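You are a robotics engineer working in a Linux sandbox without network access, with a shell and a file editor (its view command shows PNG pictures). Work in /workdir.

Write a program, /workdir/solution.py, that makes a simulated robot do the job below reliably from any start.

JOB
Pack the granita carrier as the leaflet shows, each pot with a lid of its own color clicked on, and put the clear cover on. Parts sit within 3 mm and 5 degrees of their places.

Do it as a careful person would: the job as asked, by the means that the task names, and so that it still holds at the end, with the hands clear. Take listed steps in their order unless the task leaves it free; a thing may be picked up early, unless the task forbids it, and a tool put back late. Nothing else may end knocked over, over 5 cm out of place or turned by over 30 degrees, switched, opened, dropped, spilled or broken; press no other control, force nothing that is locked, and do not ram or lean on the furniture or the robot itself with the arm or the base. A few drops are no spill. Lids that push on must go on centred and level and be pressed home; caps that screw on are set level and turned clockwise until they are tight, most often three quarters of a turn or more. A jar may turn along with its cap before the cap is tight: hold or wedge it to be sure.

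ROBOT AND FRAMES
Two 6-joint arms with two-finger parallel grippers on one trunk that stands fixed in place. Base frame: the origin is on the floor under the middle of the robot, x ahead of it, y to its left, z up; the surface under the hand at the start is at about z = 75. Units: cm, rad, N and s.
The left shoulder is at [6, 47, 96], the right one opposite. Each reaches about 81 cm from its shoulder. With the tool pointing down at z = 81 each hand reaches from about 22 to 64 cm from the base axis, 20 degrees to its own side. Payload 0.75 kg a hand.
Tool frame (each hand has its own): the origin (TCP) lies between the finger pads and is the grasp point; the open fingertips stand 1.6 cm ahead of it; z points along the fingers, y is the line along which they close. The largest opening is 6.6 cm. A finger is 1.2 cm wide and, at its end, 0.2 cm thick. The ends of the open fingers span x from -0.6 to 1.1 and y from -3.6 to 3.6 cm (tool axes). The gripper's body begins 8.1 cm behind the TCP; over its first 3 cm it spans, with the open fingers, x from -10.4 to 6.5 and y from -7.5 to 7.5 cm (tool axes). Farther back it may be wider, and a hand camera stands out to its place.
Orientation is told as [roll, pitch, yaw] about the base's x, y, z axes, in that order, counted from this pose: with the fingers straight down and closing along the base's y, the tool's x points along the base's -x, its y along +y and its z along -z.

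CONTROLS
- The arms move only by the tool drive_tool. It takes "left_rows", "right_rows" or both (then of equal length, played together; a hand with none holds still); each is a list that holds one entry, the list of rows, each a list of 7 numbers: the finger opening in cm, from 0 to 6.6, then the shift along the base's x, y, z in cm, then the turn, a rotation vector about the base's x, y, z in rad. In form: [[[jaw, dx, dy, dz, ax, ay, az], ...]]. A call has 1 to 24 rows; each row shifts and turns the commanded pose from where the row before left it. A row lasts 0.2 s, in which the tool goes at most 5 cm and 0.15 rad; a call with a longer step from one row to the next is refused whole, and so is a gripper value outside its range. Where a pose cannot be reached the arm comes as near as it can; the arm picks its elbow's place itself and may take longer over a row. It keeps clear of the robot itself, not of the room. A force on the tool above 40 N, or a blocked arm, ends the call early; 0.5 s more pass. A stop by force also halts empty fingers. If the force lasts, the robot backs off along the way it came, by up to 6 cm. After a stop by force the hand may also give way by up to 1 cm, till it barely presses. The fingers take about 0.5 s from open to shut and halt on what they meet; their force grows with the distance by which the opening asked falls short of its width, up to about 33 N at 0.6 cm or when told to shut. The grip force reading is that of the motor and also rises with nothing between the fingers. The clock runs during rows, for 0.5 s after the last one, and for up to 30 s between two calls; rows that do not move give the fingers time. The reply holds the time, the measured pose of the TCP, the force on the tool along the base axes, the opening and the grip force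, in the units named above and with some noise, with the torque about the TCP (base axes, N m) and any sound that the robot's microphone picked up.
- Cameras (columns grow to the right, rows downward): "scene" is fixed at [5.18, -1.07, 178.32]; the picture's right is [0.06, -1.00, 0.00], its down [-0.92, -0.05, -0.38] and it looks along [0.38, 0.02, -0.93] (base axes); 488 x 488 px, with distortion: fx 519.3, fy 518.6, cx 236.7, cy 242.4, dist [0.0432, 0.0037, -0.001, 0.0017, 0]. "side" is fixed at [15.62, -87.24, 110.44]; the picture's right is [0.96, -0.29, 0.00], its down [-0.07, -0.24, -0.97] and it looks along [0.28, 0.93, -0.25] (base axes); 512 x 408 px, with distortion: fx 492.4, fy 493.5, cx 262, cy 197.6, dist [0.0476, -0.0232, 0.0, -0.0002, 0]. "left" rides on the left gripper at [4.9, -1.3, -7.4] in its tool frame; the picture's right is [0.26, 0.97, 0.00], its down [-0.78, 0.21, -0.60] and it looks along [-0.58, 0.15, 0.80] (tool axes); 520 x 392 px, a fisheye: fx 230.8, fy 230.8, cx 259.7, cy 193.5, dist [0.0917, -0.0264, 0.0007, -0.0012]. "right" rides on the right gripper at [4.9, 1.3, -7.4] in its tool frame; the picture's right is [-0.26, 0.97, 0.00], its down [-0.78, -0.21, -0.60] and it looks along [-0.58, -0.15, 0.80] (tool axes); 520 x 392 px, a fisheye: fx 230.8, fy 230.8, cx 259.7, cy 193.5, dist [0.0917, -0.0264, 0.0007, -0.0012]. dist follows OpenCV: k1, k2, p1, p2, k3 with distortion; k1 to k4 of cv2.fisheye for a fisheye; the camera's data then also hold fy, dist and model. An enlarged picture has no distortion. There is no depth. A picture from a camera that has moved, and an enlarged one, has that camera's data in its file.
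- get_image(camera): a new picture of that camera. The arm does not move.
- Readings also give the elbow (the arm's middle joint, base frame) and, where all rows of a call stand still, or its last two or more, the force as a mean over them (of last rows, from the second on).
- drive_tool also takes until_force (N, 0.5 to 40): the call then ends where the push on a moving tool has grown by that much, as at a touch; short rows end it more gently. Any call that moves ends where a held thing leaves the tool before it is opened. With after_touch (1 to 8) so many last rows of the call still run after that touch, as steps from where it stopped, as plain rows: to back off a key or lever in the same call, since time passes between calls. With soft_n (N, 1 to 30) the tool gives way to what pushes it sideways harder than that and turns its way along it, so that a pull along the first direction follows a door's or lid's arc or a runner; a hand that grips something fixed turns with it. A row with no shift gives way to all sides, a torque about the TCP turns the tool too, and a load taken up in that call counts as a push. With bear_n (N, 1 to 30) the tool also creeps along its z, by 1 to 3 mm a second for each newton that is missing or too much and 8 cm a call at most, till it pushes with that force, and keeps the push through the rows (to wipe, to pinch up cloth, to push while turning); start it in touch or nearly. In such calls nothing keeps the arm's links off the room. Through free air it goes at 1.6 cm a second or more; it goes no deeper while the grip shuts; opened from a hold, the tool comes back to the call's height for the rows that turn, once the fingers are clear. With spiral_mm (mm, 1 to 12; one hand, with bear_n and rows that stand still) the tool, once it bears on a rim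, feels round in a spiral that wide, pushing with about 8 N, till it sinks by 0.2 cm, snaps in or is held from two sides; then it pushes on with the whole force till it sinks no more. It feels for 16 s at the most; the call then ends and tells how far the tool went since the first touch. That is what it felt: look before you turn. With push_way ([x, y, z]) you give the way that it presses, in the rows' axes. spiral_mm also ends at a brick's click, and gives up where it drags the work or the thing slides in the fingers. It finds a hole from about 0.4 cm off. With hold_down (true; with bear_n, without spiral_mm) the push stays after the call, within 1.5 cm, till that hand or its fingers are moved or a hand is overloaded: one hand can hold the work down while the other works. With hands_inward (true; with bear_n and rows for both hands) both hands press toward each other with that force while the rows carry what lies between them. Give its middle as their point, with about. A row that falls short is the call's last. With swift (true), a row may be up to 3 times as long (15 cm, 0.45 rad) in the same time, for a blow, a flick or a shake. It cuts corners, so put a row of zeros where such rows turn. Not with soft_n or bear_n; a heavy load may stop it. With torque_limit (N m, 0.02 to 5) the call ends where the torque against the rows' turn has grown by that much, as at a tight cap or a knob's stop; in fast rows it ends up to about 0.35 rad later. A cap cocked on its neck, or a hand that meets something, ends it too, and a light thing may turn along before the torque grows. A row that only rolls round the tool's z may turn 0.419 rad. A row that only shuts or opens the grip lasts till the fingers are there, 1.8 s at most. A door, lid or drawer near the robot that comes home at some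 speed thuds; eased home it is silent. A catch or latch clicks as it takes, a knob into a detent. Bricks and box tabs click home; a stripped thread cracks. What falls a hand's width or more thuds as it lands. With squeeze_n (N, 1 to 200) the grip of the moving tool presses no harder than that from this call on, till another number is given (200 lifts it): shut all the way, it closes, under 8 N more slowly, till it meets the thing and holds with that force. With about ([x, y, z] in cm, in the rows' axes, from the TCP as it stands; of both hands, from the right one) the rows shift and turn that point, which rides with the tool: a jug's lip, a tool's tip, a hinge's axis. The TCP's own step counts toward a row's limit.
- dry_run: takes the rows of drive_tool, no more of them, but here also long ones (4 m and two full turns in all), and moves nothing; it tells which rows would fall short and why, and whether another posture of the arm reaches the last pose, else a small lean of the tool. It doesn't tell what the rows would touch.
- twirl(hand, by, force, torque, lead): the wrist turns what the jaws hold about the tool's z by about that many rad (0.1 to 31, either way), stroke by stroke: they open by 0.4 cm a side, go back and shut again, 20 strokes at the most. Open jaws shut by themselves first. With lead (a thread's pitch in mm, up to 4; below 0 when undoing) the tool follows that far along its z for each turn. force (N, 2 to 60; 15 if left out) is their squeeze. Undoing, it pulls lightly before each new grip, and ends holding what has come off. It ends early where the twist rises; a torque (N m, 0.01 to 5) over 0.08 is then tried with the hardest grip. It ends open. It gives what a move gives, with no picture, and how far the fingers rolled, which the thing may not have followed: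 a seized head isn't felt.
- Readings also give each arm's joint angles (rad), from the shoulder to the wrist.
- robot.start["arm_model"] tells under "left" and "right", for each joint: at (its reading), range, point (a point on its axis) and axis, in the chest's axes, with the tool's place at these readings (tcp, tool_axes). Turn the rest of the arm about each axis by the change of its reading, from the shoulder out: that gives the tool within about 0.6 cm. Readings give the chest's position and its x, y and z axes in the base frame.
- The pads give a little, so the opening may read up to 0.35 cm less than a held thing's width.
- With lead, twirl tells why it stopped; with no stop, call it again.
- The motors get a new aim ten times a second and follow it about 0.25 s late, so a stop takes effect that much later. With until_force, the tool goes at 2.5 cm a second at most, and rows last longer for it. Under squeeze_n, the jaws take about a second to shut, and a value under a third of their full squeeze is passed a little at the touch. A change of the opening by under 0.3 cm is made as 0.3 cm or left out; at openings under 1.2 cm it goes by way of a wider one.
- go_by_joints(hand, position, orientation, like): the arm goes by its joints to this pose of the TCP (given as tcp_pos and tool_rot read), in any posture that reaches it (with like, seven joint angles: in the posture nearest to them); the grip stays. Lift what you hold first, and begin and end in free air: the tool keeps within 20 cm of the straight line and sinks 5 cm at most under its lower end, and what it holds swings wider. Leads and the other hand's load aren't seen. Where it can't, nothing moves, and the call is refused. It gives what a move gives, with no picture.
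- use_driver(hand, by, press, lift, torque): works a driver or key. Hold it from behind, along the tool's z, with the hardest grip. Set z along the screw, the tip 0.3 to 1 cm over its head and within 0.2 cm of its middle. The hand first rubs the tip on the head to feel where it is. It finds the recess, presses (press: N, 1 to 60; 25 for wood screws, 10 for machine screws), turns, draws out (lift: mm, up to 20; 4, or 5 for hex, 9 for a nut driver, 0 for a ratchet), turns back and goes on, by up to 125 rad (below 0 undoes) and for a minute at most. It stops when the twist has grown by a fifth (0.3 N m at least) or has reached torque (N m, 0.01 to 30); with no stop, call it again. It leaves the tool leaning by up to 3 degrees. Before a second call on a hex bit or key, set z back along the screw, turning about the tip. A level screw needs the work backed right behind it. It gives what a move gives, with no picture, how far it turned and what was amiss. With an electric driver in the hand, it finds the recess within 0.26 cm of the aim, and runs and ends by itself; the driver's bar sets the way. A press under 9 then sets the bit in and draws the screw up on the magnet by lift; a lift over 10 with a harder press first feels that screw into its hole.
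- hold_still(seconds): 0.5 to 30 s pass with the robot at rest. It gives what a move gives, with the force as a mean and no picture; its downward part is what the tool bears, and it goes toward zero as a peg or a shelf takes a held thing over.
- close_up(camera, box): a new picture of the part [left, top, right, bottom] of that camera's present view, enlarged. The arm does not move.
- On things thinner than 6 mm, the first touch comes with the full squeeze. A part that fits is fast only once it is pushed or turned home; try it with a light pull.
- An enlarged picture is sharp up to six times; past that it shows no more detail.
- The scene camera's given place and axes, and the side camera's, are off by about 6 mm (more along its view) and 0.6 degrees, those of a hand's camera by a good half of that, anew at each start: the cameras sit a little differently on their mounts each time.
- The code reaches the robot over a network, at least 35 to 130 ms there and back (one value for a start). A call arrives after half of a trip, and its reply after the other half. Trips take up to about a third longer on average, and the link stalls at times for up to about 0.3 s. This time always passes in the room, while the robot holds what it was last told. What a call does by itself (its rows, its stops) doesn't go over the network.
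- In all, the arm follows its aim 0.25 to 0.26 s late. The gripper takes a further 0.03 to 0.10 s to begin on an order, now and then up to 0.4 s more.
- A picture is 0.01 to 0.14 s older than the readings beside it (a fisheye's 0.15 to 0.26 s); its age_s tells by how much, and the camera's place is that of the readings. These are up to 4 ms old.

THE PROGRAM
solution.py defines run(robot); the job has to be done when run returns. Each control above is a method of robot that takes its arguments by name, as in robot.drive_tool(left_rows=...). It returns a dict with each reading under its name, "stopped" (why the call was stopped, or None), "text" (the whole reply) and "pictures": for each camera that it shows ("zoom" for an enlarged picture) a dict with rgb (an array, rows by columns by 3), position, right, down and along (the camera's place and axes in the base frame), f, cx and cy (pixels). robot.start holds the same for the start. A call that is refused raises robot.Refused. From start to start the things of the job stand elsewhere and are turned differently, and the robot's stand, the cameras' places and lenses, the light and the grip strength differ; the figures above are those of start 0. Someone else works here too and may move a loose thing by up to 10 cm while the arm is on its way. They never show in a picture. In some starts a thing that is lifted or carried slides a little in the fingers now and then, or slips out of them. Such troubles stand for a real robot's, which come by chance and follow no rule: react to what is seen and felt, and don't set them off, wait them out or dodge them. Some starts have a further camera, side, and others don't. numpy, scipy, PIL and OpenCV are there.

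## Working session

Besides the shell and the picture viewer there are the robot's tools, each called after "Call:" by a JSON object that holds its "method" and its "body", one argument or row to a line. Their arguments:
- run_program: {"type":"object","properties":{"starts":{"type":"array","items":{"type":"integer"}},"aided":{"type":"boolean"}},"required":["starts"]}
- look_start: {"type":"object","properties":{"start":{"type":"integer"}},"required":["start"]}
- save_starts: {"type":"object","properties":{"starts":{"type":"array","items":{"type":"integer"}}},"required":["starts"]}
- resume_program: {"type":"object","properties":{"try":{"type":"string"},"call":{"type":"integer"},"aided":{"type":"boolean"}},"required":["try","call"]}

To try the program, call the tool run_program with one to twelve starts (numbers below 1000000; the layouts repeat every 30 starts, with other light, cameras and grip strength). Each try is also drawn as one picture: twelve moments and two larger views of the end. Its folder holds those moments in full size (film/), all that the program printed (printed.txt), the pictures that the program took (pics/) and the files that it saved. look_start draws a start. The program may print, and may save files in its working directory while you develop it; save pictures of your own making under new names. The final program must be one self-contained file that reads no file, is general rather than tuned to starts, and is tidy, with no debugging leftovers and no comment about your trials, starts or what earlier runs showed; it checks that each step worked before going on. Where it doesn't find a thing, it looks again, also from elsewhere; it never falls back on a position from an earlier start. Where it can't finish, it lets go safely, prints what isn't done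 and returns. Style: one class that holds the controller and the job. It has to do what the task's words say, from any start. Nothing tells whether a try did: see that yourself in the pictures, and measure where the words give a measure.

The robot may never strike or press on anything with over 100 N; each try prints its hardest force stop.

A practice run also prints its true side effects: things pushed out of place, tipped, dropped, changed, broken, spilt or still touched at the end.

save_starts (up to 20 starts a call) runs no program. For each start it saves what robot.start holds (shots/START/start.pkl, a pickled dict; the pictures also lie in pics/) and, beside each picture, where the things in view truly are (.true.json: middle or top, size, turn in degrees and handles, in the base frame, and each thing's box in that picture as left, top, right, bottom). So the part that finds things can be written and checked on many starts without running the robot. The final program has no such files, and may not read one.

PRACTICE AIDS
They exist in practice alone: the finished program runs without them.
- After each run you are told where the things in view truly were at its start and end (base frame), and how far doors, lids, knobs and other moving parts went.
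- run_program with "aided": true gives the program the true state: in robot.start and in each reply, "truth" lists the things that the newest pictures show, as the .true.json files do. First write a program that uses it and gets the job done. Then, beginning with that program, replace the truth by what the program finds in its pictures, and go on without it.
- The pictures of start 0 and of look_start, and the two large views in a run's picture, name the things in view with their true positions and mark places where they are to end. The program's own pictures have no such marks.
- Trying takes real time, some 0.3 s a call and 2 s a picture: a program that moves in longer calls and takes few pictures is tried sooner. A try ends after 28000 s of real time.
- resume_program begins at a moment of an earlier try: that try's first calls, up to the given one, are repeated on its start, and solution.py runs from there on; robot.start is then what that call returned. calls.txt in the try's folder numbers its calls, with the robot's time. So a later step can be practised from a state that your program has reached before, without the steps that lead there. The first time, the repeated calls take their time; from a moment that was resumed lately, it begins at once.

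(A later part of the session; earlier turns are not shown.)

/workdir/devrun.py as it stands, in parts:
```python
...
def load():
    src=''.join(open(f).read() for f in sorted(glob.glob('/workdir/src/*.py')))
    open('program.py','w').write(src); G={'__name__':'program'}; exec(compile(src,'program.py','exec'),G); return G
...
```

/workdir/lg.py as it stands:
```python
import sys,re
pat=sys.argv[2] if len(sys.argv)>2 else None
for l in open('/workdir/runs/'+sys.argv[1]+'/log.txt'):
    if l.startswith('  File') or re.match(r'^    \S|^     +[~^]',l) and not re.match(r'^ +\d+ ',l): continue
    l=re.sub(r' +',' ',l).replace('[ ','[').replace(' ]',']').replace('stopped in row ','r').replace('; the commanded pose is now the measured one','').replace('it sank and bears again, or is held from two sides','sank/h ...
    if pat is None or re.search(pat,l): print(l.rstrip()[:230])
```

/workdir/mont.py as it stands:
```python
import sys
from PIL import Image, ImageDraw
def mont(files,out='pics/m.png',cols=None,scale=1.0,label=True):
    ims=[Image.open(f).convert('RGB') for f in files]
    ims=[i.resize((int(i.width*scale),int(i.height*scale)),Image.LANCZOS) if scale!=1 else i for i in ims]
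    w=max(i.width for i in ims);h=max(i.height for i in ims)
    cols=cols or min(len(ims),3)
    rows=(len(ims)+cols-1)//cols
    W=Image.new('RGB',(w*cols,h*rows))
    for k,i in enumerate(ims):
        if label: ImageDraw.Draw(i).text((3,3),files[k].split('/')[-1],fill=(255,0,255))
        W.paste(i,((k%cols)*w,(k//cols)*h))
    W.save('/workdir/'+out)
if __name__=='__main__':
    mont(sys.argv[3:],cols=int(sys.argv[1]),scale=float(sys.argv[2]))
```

```bash
cd /workdir && python3 lg.py 038_start70 | awk '$1>=500' | grep -vE "side|slide|PACK" | cut -c1-170 | head -60
```

```text
 507 down [0.48 0.06 1.41 0.22 0.07 0.31] [2.6 4.4 1.1]
 509 leg yellow pot left 30.00 10.52 [30.4 8.4 75.]
 514 obs [98] share [1.] n [43] fix [0.13 -0.16 0.72 0.02 0.01 0.] pot [-2.07 2.48 -0. -0. -0. -0.] w 6.59
 516 obs [99] share [0.96] n [43] fix [0.03 0. 0.04 0.07 0.07 -0.] pot [-0.44 -0.03 -0. -0. -0. 0.] w 6.59
 521 gripped [-0.1 -0.02 -0.09] 4.54
 524 obs [100] share [0.91] n [43] fix [-0. 0. 0. -0. -0. -0.] pot [0.6 0.1 -0.08 0.6 -0.69 0.] w 4.54
 531 leg yellow pot right 22.50 5.63 [53.81 -7.57 76.]
 536 obs [101] share [1.] n [43] fix [-0.09 -0.08 1.88 -0.01 -0.01 0.] pot [1.14 1.45 -0. 0. 0. -0.] w 6.59
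 538 obs [102] share [0.98] n [44] fix [0. 0. 1.8 -0.07 0.01 0.] pot [0. -0.05 -0. 0. 0. -0.] w 6.59
 543 gripped [-0.14 -0.04 -0.14] 4.54
 547 obs [103, 104] share [0.88 0.91] n [43 279] fix [0.54 0.74 1.6 0.27 0.07 0.08] pot [0.29 -0.19 -0.42 -0.13 -0.23 -0.] carri [-0. -0. -0. 0. -0. -0.] w 4.54
 561 down [0.07 0.63 1.62 -0.23 0.61 0.67] [8.6 5.9 2.7]
 563 leg green pot left 75.00 15.64 [30.4 8.4 75.]
 568 obs [105] share [0.94] n [34] fix [0.21 -0.03 -0.49 0.01 0.32 -0.] pot [-3.36 0.39 -0. -0. -0. 0.] w 6.59
 570 obs [106] share [0.98] n [47] fix [0.05 0.03 -0.33 -0.08 -0.03 -0.01] pot [-0.87 -0.56 0. 0. 0. 0.] w 6.59
 576 gripped [-0.35 -0.16 0.04] 4.51
 579 obs [107] share [0.96] n [44] fix [0. 0. 0. 0. 0. 0.] pot [0.32 0.13 0.1 0.21 0.39 -0.] w 4.51
 583 FAILED the green pot did not go into place
 588 seek carrier False 0.63 [52.72 -13.76] -82.44
 588 FAILED no hand can bring the green pot to its place
 590 seek carrier False 0.62 [52.72 -13.76] -82.44
 590 FAILED no hand can bring the green pot to its place
 592 seek carrier False 0.63 [52.72 -13.76] -82.44
 592 FAILED no hand can bring the green pot to its place
 594 seek carrier False 0.62 [52.72 -13.76] -82.44
 594 FAILED no hand can bring the green pot to its place
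 596 seek carrier False 0.62 [52.72 -13.76] -82.44
 596 FAILED no hand can bring the green pot to its place
 598 seek carrier False 0.62 [52.72 -13.76] -82.44
 598 FAILED no hand can bring the green pot to its place
 600 seek carrier False 0.62 [52.72 -13.76] -82.44
 600 FAILED no hand can bring the green pot to its place
 603 obs [108] share [1.] n [45] fix [0. 0. 0. -0. 0. -0.] pot [0.39 0.08 0.1 0.19 0.21 -0.] w 4.51
 607 END t 2203
```

```bash
cd /workdir && ls runs/038_start65/pics | grep png | grep -v zoom | head -12 | tr '\n' ' '; python3 mont.py 3 1.0 $(ls runs/038_start65/pics/*.png | grep -v zoom | head -10 | tail -6); python3 lg.py 038_start73 | awk '$1>=600' | grep -vE "side|slide|PACK" | cut -c1-190 | head -50
```

```text
000_left.png 000_right.png 000_scene.png 000_side.png 013_scene.png 037_scene.png 041_left.png 043_left.png 048_left.png 050_left.png 053_left.png 055_left.png  600 obs [114, 115] share [0.94 0.83 0.91] n [51 241 48] fix [1.5 -1.71 -0.01 0.01 0.5 0.2] lid [-0.04 -0.03 -0.02 0.09 -0.12 0.] carri [0.02 -0. -0. 0. -0. 0.02] pot [0.01 0.1 -0. -0. -0. 0
 606 aligned [-0.31 0.06 8.27 0.29 0.48 -0.29]
 613 down [0.54 0.05 -0.27 -0.45 -0.18 0.13] [5.6 -5.3 2.6]
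 625 press [1.47 -0.46 -1.01] [11.4 -2.4 23.1] False
 630 obs [116, 117] share [0.93 0.81 0.92] n [54 229 58] fix [1.55 -1.96 0.88 0.19 0.38 0.24] lid [-0.25 -0.16 0.06 -0.44 0.53 0.] carri [0.02 -0.01 -0. 0. -0. 0.01] pot [-0.12 -0.08 0. 0. -
 634 aligned [0.39 0.33 9.64 0.05 0.32 0.52]
 639 down [1.09 -1.56 3.38 -0.77 -0.52 -0.02] [2.7 -0.6 1.2]
 651 press [3.37 -0.04 11.42] [-0.8 -0.7 15.9] False
 656 obs [118, 119] share [0.95 0.84 0.78] n [54 228 42] fix [1.16 -1.69 0.31 0.16 0.55 0.23] lid [0.34 0.22 0.03 -0.36 -0.45 -0.] carri [0.02 -0.03 -0. 0. -0. 0.03] pot [-0.17 0.15 -0. 0. -
 659 aligned [-0.54 -0.21 9.66 -0.17 -0.14 -0.28]
 667 down [0.75 -0.23 2.12 -0.6 -0.45 0.23] [-9.7 6.2 10.4]
 679 press [0.44 2.89 9.81] [0.2 -4.2 13.7] False
 681 FAILED the green lid did not go into place
 687 seek carrier False 0.49 [51.38 -3.94] -93.83
 687 leg green lid left 64.60 13.16 [41.1 0.4 77.11]
 687 FAILED there is no free way for the arm
 687 FAILED there is no free way for the arm
 687 FAILED there is no free way for the arm
 687 FAILED there is no free way for the arm
 687 FAILED there is no free way for the arm
 687 FAILED there is no free way for the arm
 687 FAILED there is no free way for the arm
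 690 obs [120] share [0.97] n [35] fix [0. 0. 0. 0. -0. -0.] lid [0.2 -0.14 0.78 0.22 -2.51 0.] w 5.28
 702 END t 2233
```

View /workdir/pics/m.png

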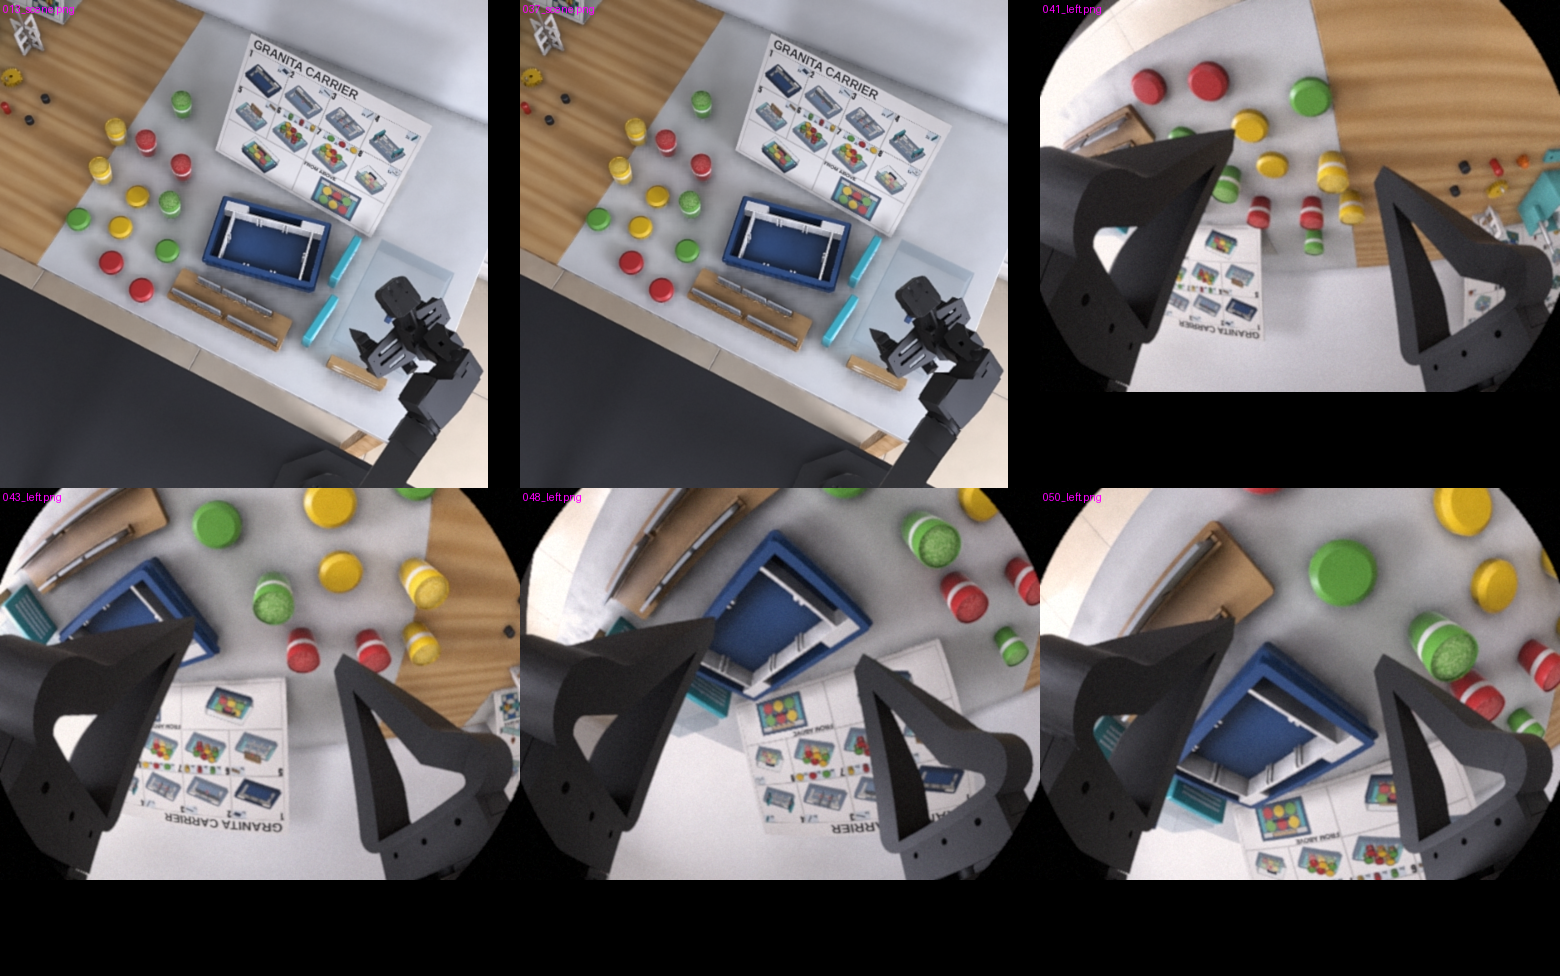

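```bash
cd /workdir && grep -n -A3 "def park" src_v3/g_*.py | head -3; grep -A8 "def park" src_v3/g_*.py | grep -E "T\[|T =" ; python3 lg.py 038_start73 | awk '$1>=575 && $1<=600' | grep -vE "side|slide|PACK" | cut -c1-150; python3 - <<'E'
import pickle,numpy as np
np.set_printoptions(precision=2,suppress=True,linewidth=200)
c=pickle.load(open('runs/038_start73/calls.pkl','rb'))
for i in list(range(606,628))+list(range(636,653)):
    n,k,r=c[i]
    if n=='drive_tool': print(i+1,np.array(k['left_rows'][0]).sum(0)[1:4],np.array(r['left_tcp_pos']),np.array(r['left_tool_rot'])*57.3,r['left_contact_force'],r['left_gripper_width'],[l for l in r['text'].split('\n') if 'heard' in l])
E
python3 mont.py 3 1.0 runs/038_start73/dbg/{114,116,118,115,117,119}.jpg
```

```text
169:    def park(self, arm):
170-        """Takes a hand out to its side, with its load upright. Going there by the joints also tells the motors' aim exactly."""
171-        if arm.parked:
        T = pose((24.0, 50.0 * arm.side, 108.0)) @ leaning(0, 0)
            T[:3, :3] = unrolled(arm.tool.T, 0)[:3, :3]
            T[:3, 3] = (26.0, 50.0 * arm.side, 122.0) + HAND_LENGTH * T[:3, 2]
        if not self.carrier.lost or arm.tool.T[2, 3] < TABLE + 18:
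 578 down [0.17 -0.54 1.52 1.04 0.5 -0.03] [-15.5 14. 1.6]
 583 show [109]
 583 REVIEW [0.83 0.87 0.97 0.93 0.79 0.84 0.94] [5.96 1.86 1. 5.96 -4.16 1. -0.01 1.86 1. -5.99 1.85 1. 0.04 -4.1 1. -5.98 -4.06 1.]
 583 leg green lid left 52.50 14.92 [52.84 -10.01 80.85]
 585 obs [110] share [0.97] n [35] fix [-0.03 -0.07 1.15 -0.04 0.04 0.] lid [0.51 1.12 -0. 0. -0. -0.] w 6.60
 587 obs [111] share [0.9] n [37] fix [0.02 0.03 1.18 -0.11 0. 0.] lid [-0.35 -0.49 -0. 0. -0. -0.] w 6.60
 593 gripped [-0.12 0. -0.08] 5.28
 597 obs [112, 113] share [0.97 0.82 0.91] n [61 236 52] fix [1.33 -1.41 0.24 -0.02 0.42 0.12] lid [-0.23 -0.29 0.19 -0.52 -0.31 0.] carri [0.01 0. -0
 600 obs [114, 115] share [0.94 0.83 0.91] n [51 241 48] fix [1.5 -1.71 -0.01 0.01 0.5 0.2] lid [-0.04 -0.03 -0.02 0.09 -0.12 0.] carri [0.02 -0. -0. 
607 [-0.16  0.21 -0.54] [51.46 -9.87 83.34] [  9.23 -53.   -65.38] [7.7, -9.4, -0.7] 5.28 []
608 [-0.19 -0.4  -0.2 ] [51.65 -9.92 83.52] [  9.4  -53.29 -65.21] [-14.4, 17.1, 4.3] 5.28 []
609 [-0.19  0.11 -0.09] [51.54 -9.94 83.36] [  9.51 -53.29 -65.32] [5.6, -5.7, 1.2] 5.28 []
610 [-0.08  0.06 -0.53] [51.45 -9.85 83.06] [  9.4  -53.4  -65.21] [1.6, -1.4, 2.4] 5.28 []
611 [ 0.15 -0.2   0.11] [ 51.5  -10.    83.01] [  9.4  -53.29 -65.21] [-15.3, 17.1, 4.3] 5.28 []
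612 [ 0.18  0.44 -0.4 ] [51.55 -9.99 82.98] [  9.45 -53.58 -65.61] [3.8, -3.7, 3.7] 5.28 []
613 [-0.34 -0.2  -0.13] [51.52 -9.92 82.76] [  9.51 -53.69 -65.32] [5.6, -5.3, 2.6] 5.28 []
614 [ 0.28 -0.27  0.16] [ 51.66 -10.08  82.77] [  9.4  -53.4  -65.32] [-15.9, 18.5, 4.8] 5.28 []
615 [-0.18  0.16  0.21] [ 51.65 -10.08  82.74] [  9.51 -53.63 -65.32] [14.7, -16.4, -0.8] 5.28 []
616 [-0.1   0.06  0.15] [51.53 -9.98 82.76] [  9.45 -53.52 -65.21] [16.5, -16.7, -1.9] 5.28 []
617 [-0.23  0.22 -1.64] [ 51.54 -10.03  82.71] [ 10.03 -55.01 -65.38] [10.6, -10.8, 6.0] 5.28 []
618 [-0.17  0.16 -0.72] [ 51.52 -10.    82.7 ] [ 10.37 -55.98 -65.78] [12.9, -11.6, 6.6] 5.28 []
619 [-0.19  0.18 -0.86] [ 51.52 -10.02  82.67] [ 10.72 -56.61 -65.89] [10.2, -7.2, 10.8] 5.28 []
620 [-0.16  0.12 -0.36] [ 51.48 -10.    82.66] [ 10.77 -57.01 -66.01] [12.6, -9.4, 11.2] 5.28 []
621 [-0.14  0.13 -0.45] [51.44 -9.95 82.64] [ 11.12 -57.53 -66.18] [12.7, -9.7, 11.3] 5.28 []
622 [-0.13  0.08 -0.45] [51.42 -9.92 82.62] [ 11.29 -57.87 -66.3 ] [11.7, -6.5, 12.0] 5.28 []
623 [-0.11  0.07 -0.45] [51.42 -9.92 82.6 ] [ 11.4 -58.1 -66.3] [7.0, -2.0, 16.2] 5.28 []
624 [-0.12  0.07 -0.45] [51.45 -9.91 82.6 ] [ 11.4  -58.39 -66.3 ] [12.6, -3.6, 20.0] 5.28 []
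625 [-0.15  0.07 -0.45] [51.45 -9.87 82.61] [ 11.17 -58.62 -66.01] [11.4, -2.4, 23.1] 5.28 []
626 [ 1.84 -1.18  6.71] [51.5  -9.83 82.78] [ 11.57 -58.79 -66.3 ] [-6.8, 3.1, 0.7] 5.28 []
627 [-0.18 -0.04  2.67] [51.5  -9.92 84.53] [ 11.98 -59.13 -66.53] [14.4, -10.5, -10.0] 5.28 []
628 [-0.01  0.27  0.27] [51.21 -9.86 84.88] [ 11.17 -58.68 -67.38] [11.8, -9.9, -10.2] 5.28 []
637 [-0.16 -0.52  0.36] [51.43 -9.74 82.82] [ 11.92 -59.71 -67.33] [-9.2, 4.1, 10.6] 5.28 []
638 [ 0.32  0.26 -0.16] [51.5  -9.85 82.83] [ 11.92 -59.59 -67.44] [-11.4, 4.5, 10.4] 5.28 []
639 [-0.09  0.25 -0.16] [51.53 -9.87 82.85] [ 12.32 -59.76 -67.9 ] [2.7, -0.6, 1.2] 5.28 []
640 [-0.02 -0.02 -0.43] [51.58 -9.85 82.88] [ 12.09 -60.22 -67.5 ] [4.1, -0.3, 2.2] 5.28 []
641 [-0.45 -0.13 -0.18] [51.64 -9.83 82.92] [ 12.09 -60.57 -67.21] [5.0, -0.2, 2.2] 5.28 []
642 [-0.06 -0.19  1.63] [51.43 -9.58 82.77] [ 11.69 -59.82 -66.81] [6.7, -4.2, -8.1] 5.28 []
643 [-0.22  0.26 -2.77] [51.54 -9.79 82.95] [ 13.12 -60.68 -68.02] [-2.6, 4.6, 16.3] 5.28 []
644 [-0.16  0.15 -0.45] [51.61 -9.79 83.  ] [ 12.89 -61.25 -67.79] [2.5, 0.4, 8.7] 5.28 []
645 [ 0.05 -0.15  1.94] [51.18 -9.53 82.87] [ 11.86 -60.68 -66.93] [2.5, -2.4, -1.4] 5.28 []
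646 [ 0.33  0.25 -2.23] [51.65 -9.88 83.11] [ 12.89 -62.23 -67.9 ] [-4.3, 3.8, 16.0] 5.28 []
647 [-0.42 -0.04  1.32] [51.35 -9.42 82.93] [ 11.8  -61.43 -66.7 ] [0.8, -3.2, 4.0] 5.28 []
648 [-0.43  0.15 -2.76] [51.43 -9.78 83.33] [ 14.61 -64.   -69.39] [-2.3, 3.7, 24.7] 5.28 []
649 [ 0.04 -0.09  1.83] [51.16 -9.5  83.08] [ 12.38 -62.63 -66.93] [-0.7, -4.6, 10.4] 5.28 []
650 [-0.38  0.22 -2.72] [51.41 -9.75 83.41] [ 14.61 -64.58 -68.99] [-5.5, 10.6, 30.1] 5.28 []
651 [ 0.03 -0.15  1.82] [51.37 -9.59 83.19] [ 12.72 -63.43 -66.98] [-0.8, -0.7, 15.9] 5.28 []
652 [ 1.8  -0.23  4.5 ] [51.52 -9.44 83.17] [ 13.06 -62.92 -66.93] [-2.1, 5.3, -1.0] 5.28 []
653 [-0.01  0.07  1.39] [51.56 -9.2  83.45] [ 13.18 -62.29 -66.58] [6.1, -17.5, -12.4] 5.28 []
```

View /workdir/pics/m.png

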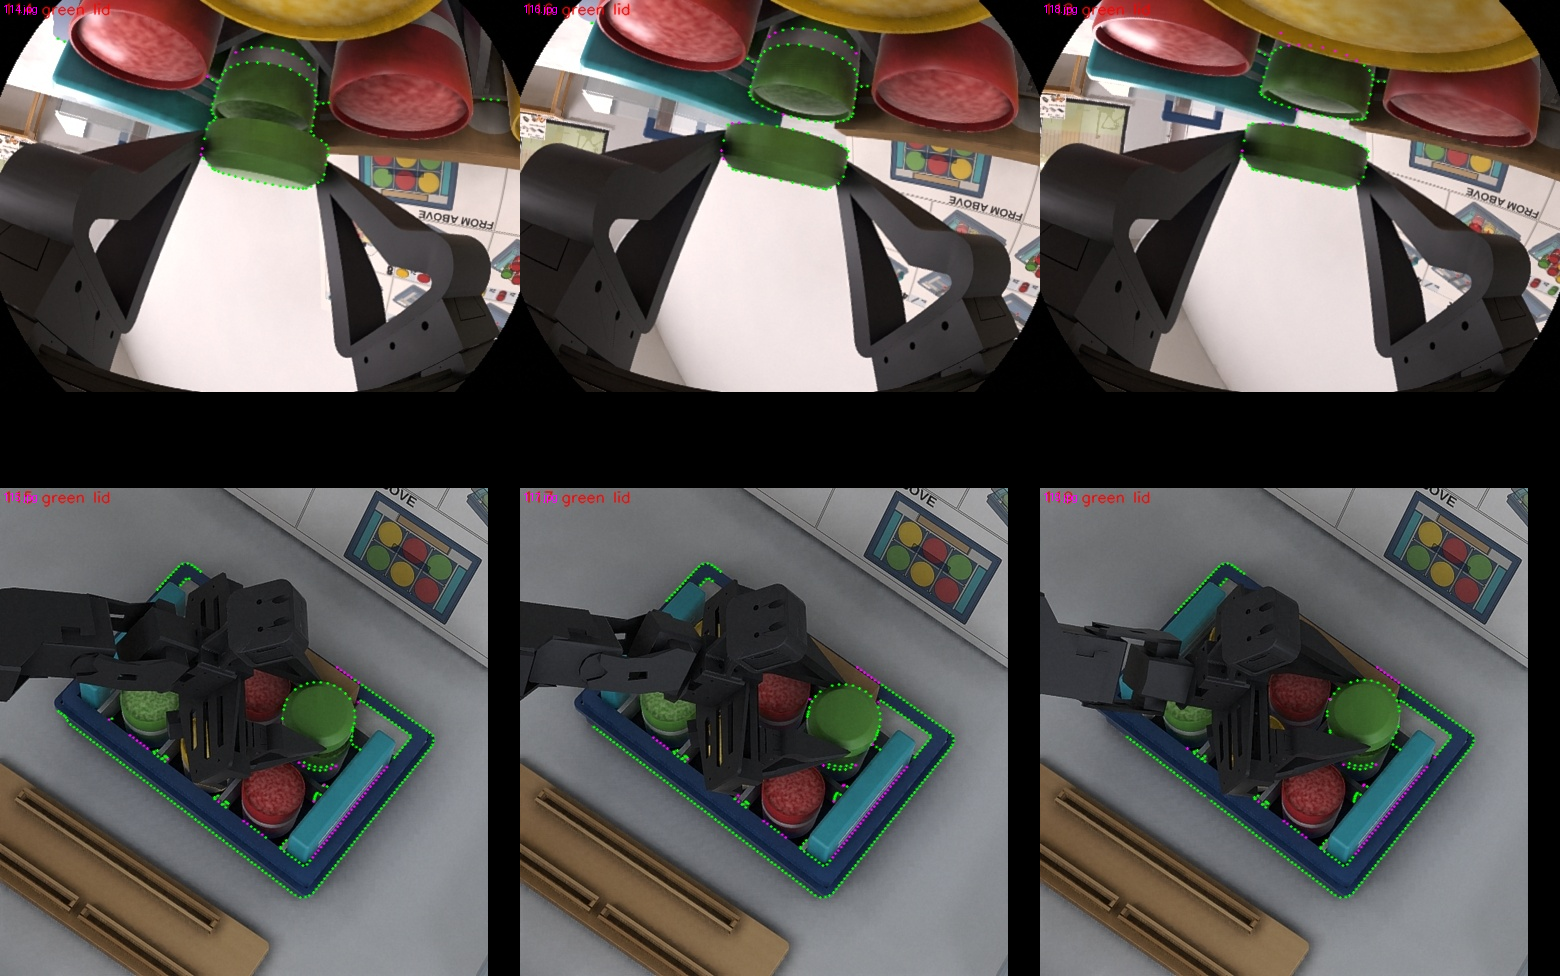

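```bash
cd /workdir && ls && wc -l src/*.py && cat edit.py && cat stub.py
```

```text
__pycache__
all.py
build.py
dbg
dev.py
devrun.py
edit.py
exp1.py
exp2.py
exp3.py
final.py
kin0.py
lg.py
lib.py
models0.py
mont.py
o1.txt
o2.txt
off.py
pics
plot.py
poses.pkl
res.sh
resb.sh
revs.py
runs
shots
show.py
sim.py
solution.py
src
src_v1
src_v2
src_v3
src_v4
src_v5
start0
stub.py
summ.py
t1.py
t10.py
t11.py
t12.py
t13.py
t14.py
t15.py
t16.py
t17.py
t18.py
t19.py
t2.py
t20.py
t21.py
t22.py
t23.py
t24.py
t25.py
t26.py
t27.py
t28.py
t29.py
t3.py
t30.py
t31.py
t32.py
t33.py
t34.py
t4.py
t40.py
t41.npy
t41.py
t42.npy
t42.py
t43.py
t44.py
t5.py
t6.py
t7.py
t8.py
t9.py
tr.py
truths.py
   98 src/a_geometry.py
  123 src/b_shapes.py
  258 src/c_things.py
  190 src/d_vision.py
  119 src/e_search.py
  107 src/f_paths.py
  191 src/g_control.py
  190 src/h_looking.py
  114 src/i_planning.py
  259 src/j_handling.py
  184 src/k_job.py
 1833 total
def sub(f,a,b,n=1):
    f='/workdir/src/'+[x for x in __import__('os').listdir('/workdir/src') if x.startswith(f)][0]
    s=open(f).read(); assert s.count(a)>=1,(f,a); assert n!=1 or s.count(a)==1,('many',f,a); open(f,'w').write(s.replace(a,b))
def between(f,a,b,new):
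    f='/workdir/src/'+[x for x in __import__('os').listdir('/workdir/src') if x.startswith(f)][0]
    s=open(f).read(); i=s.index(a); j=s.index(b,i+1) if b else len(s); open(f,'w').write(s[:i]+new+s[j:])
import sys; sys.path.insert(0,'/workdir')
import devrun
def run(robot): devrun.main(robot)
```

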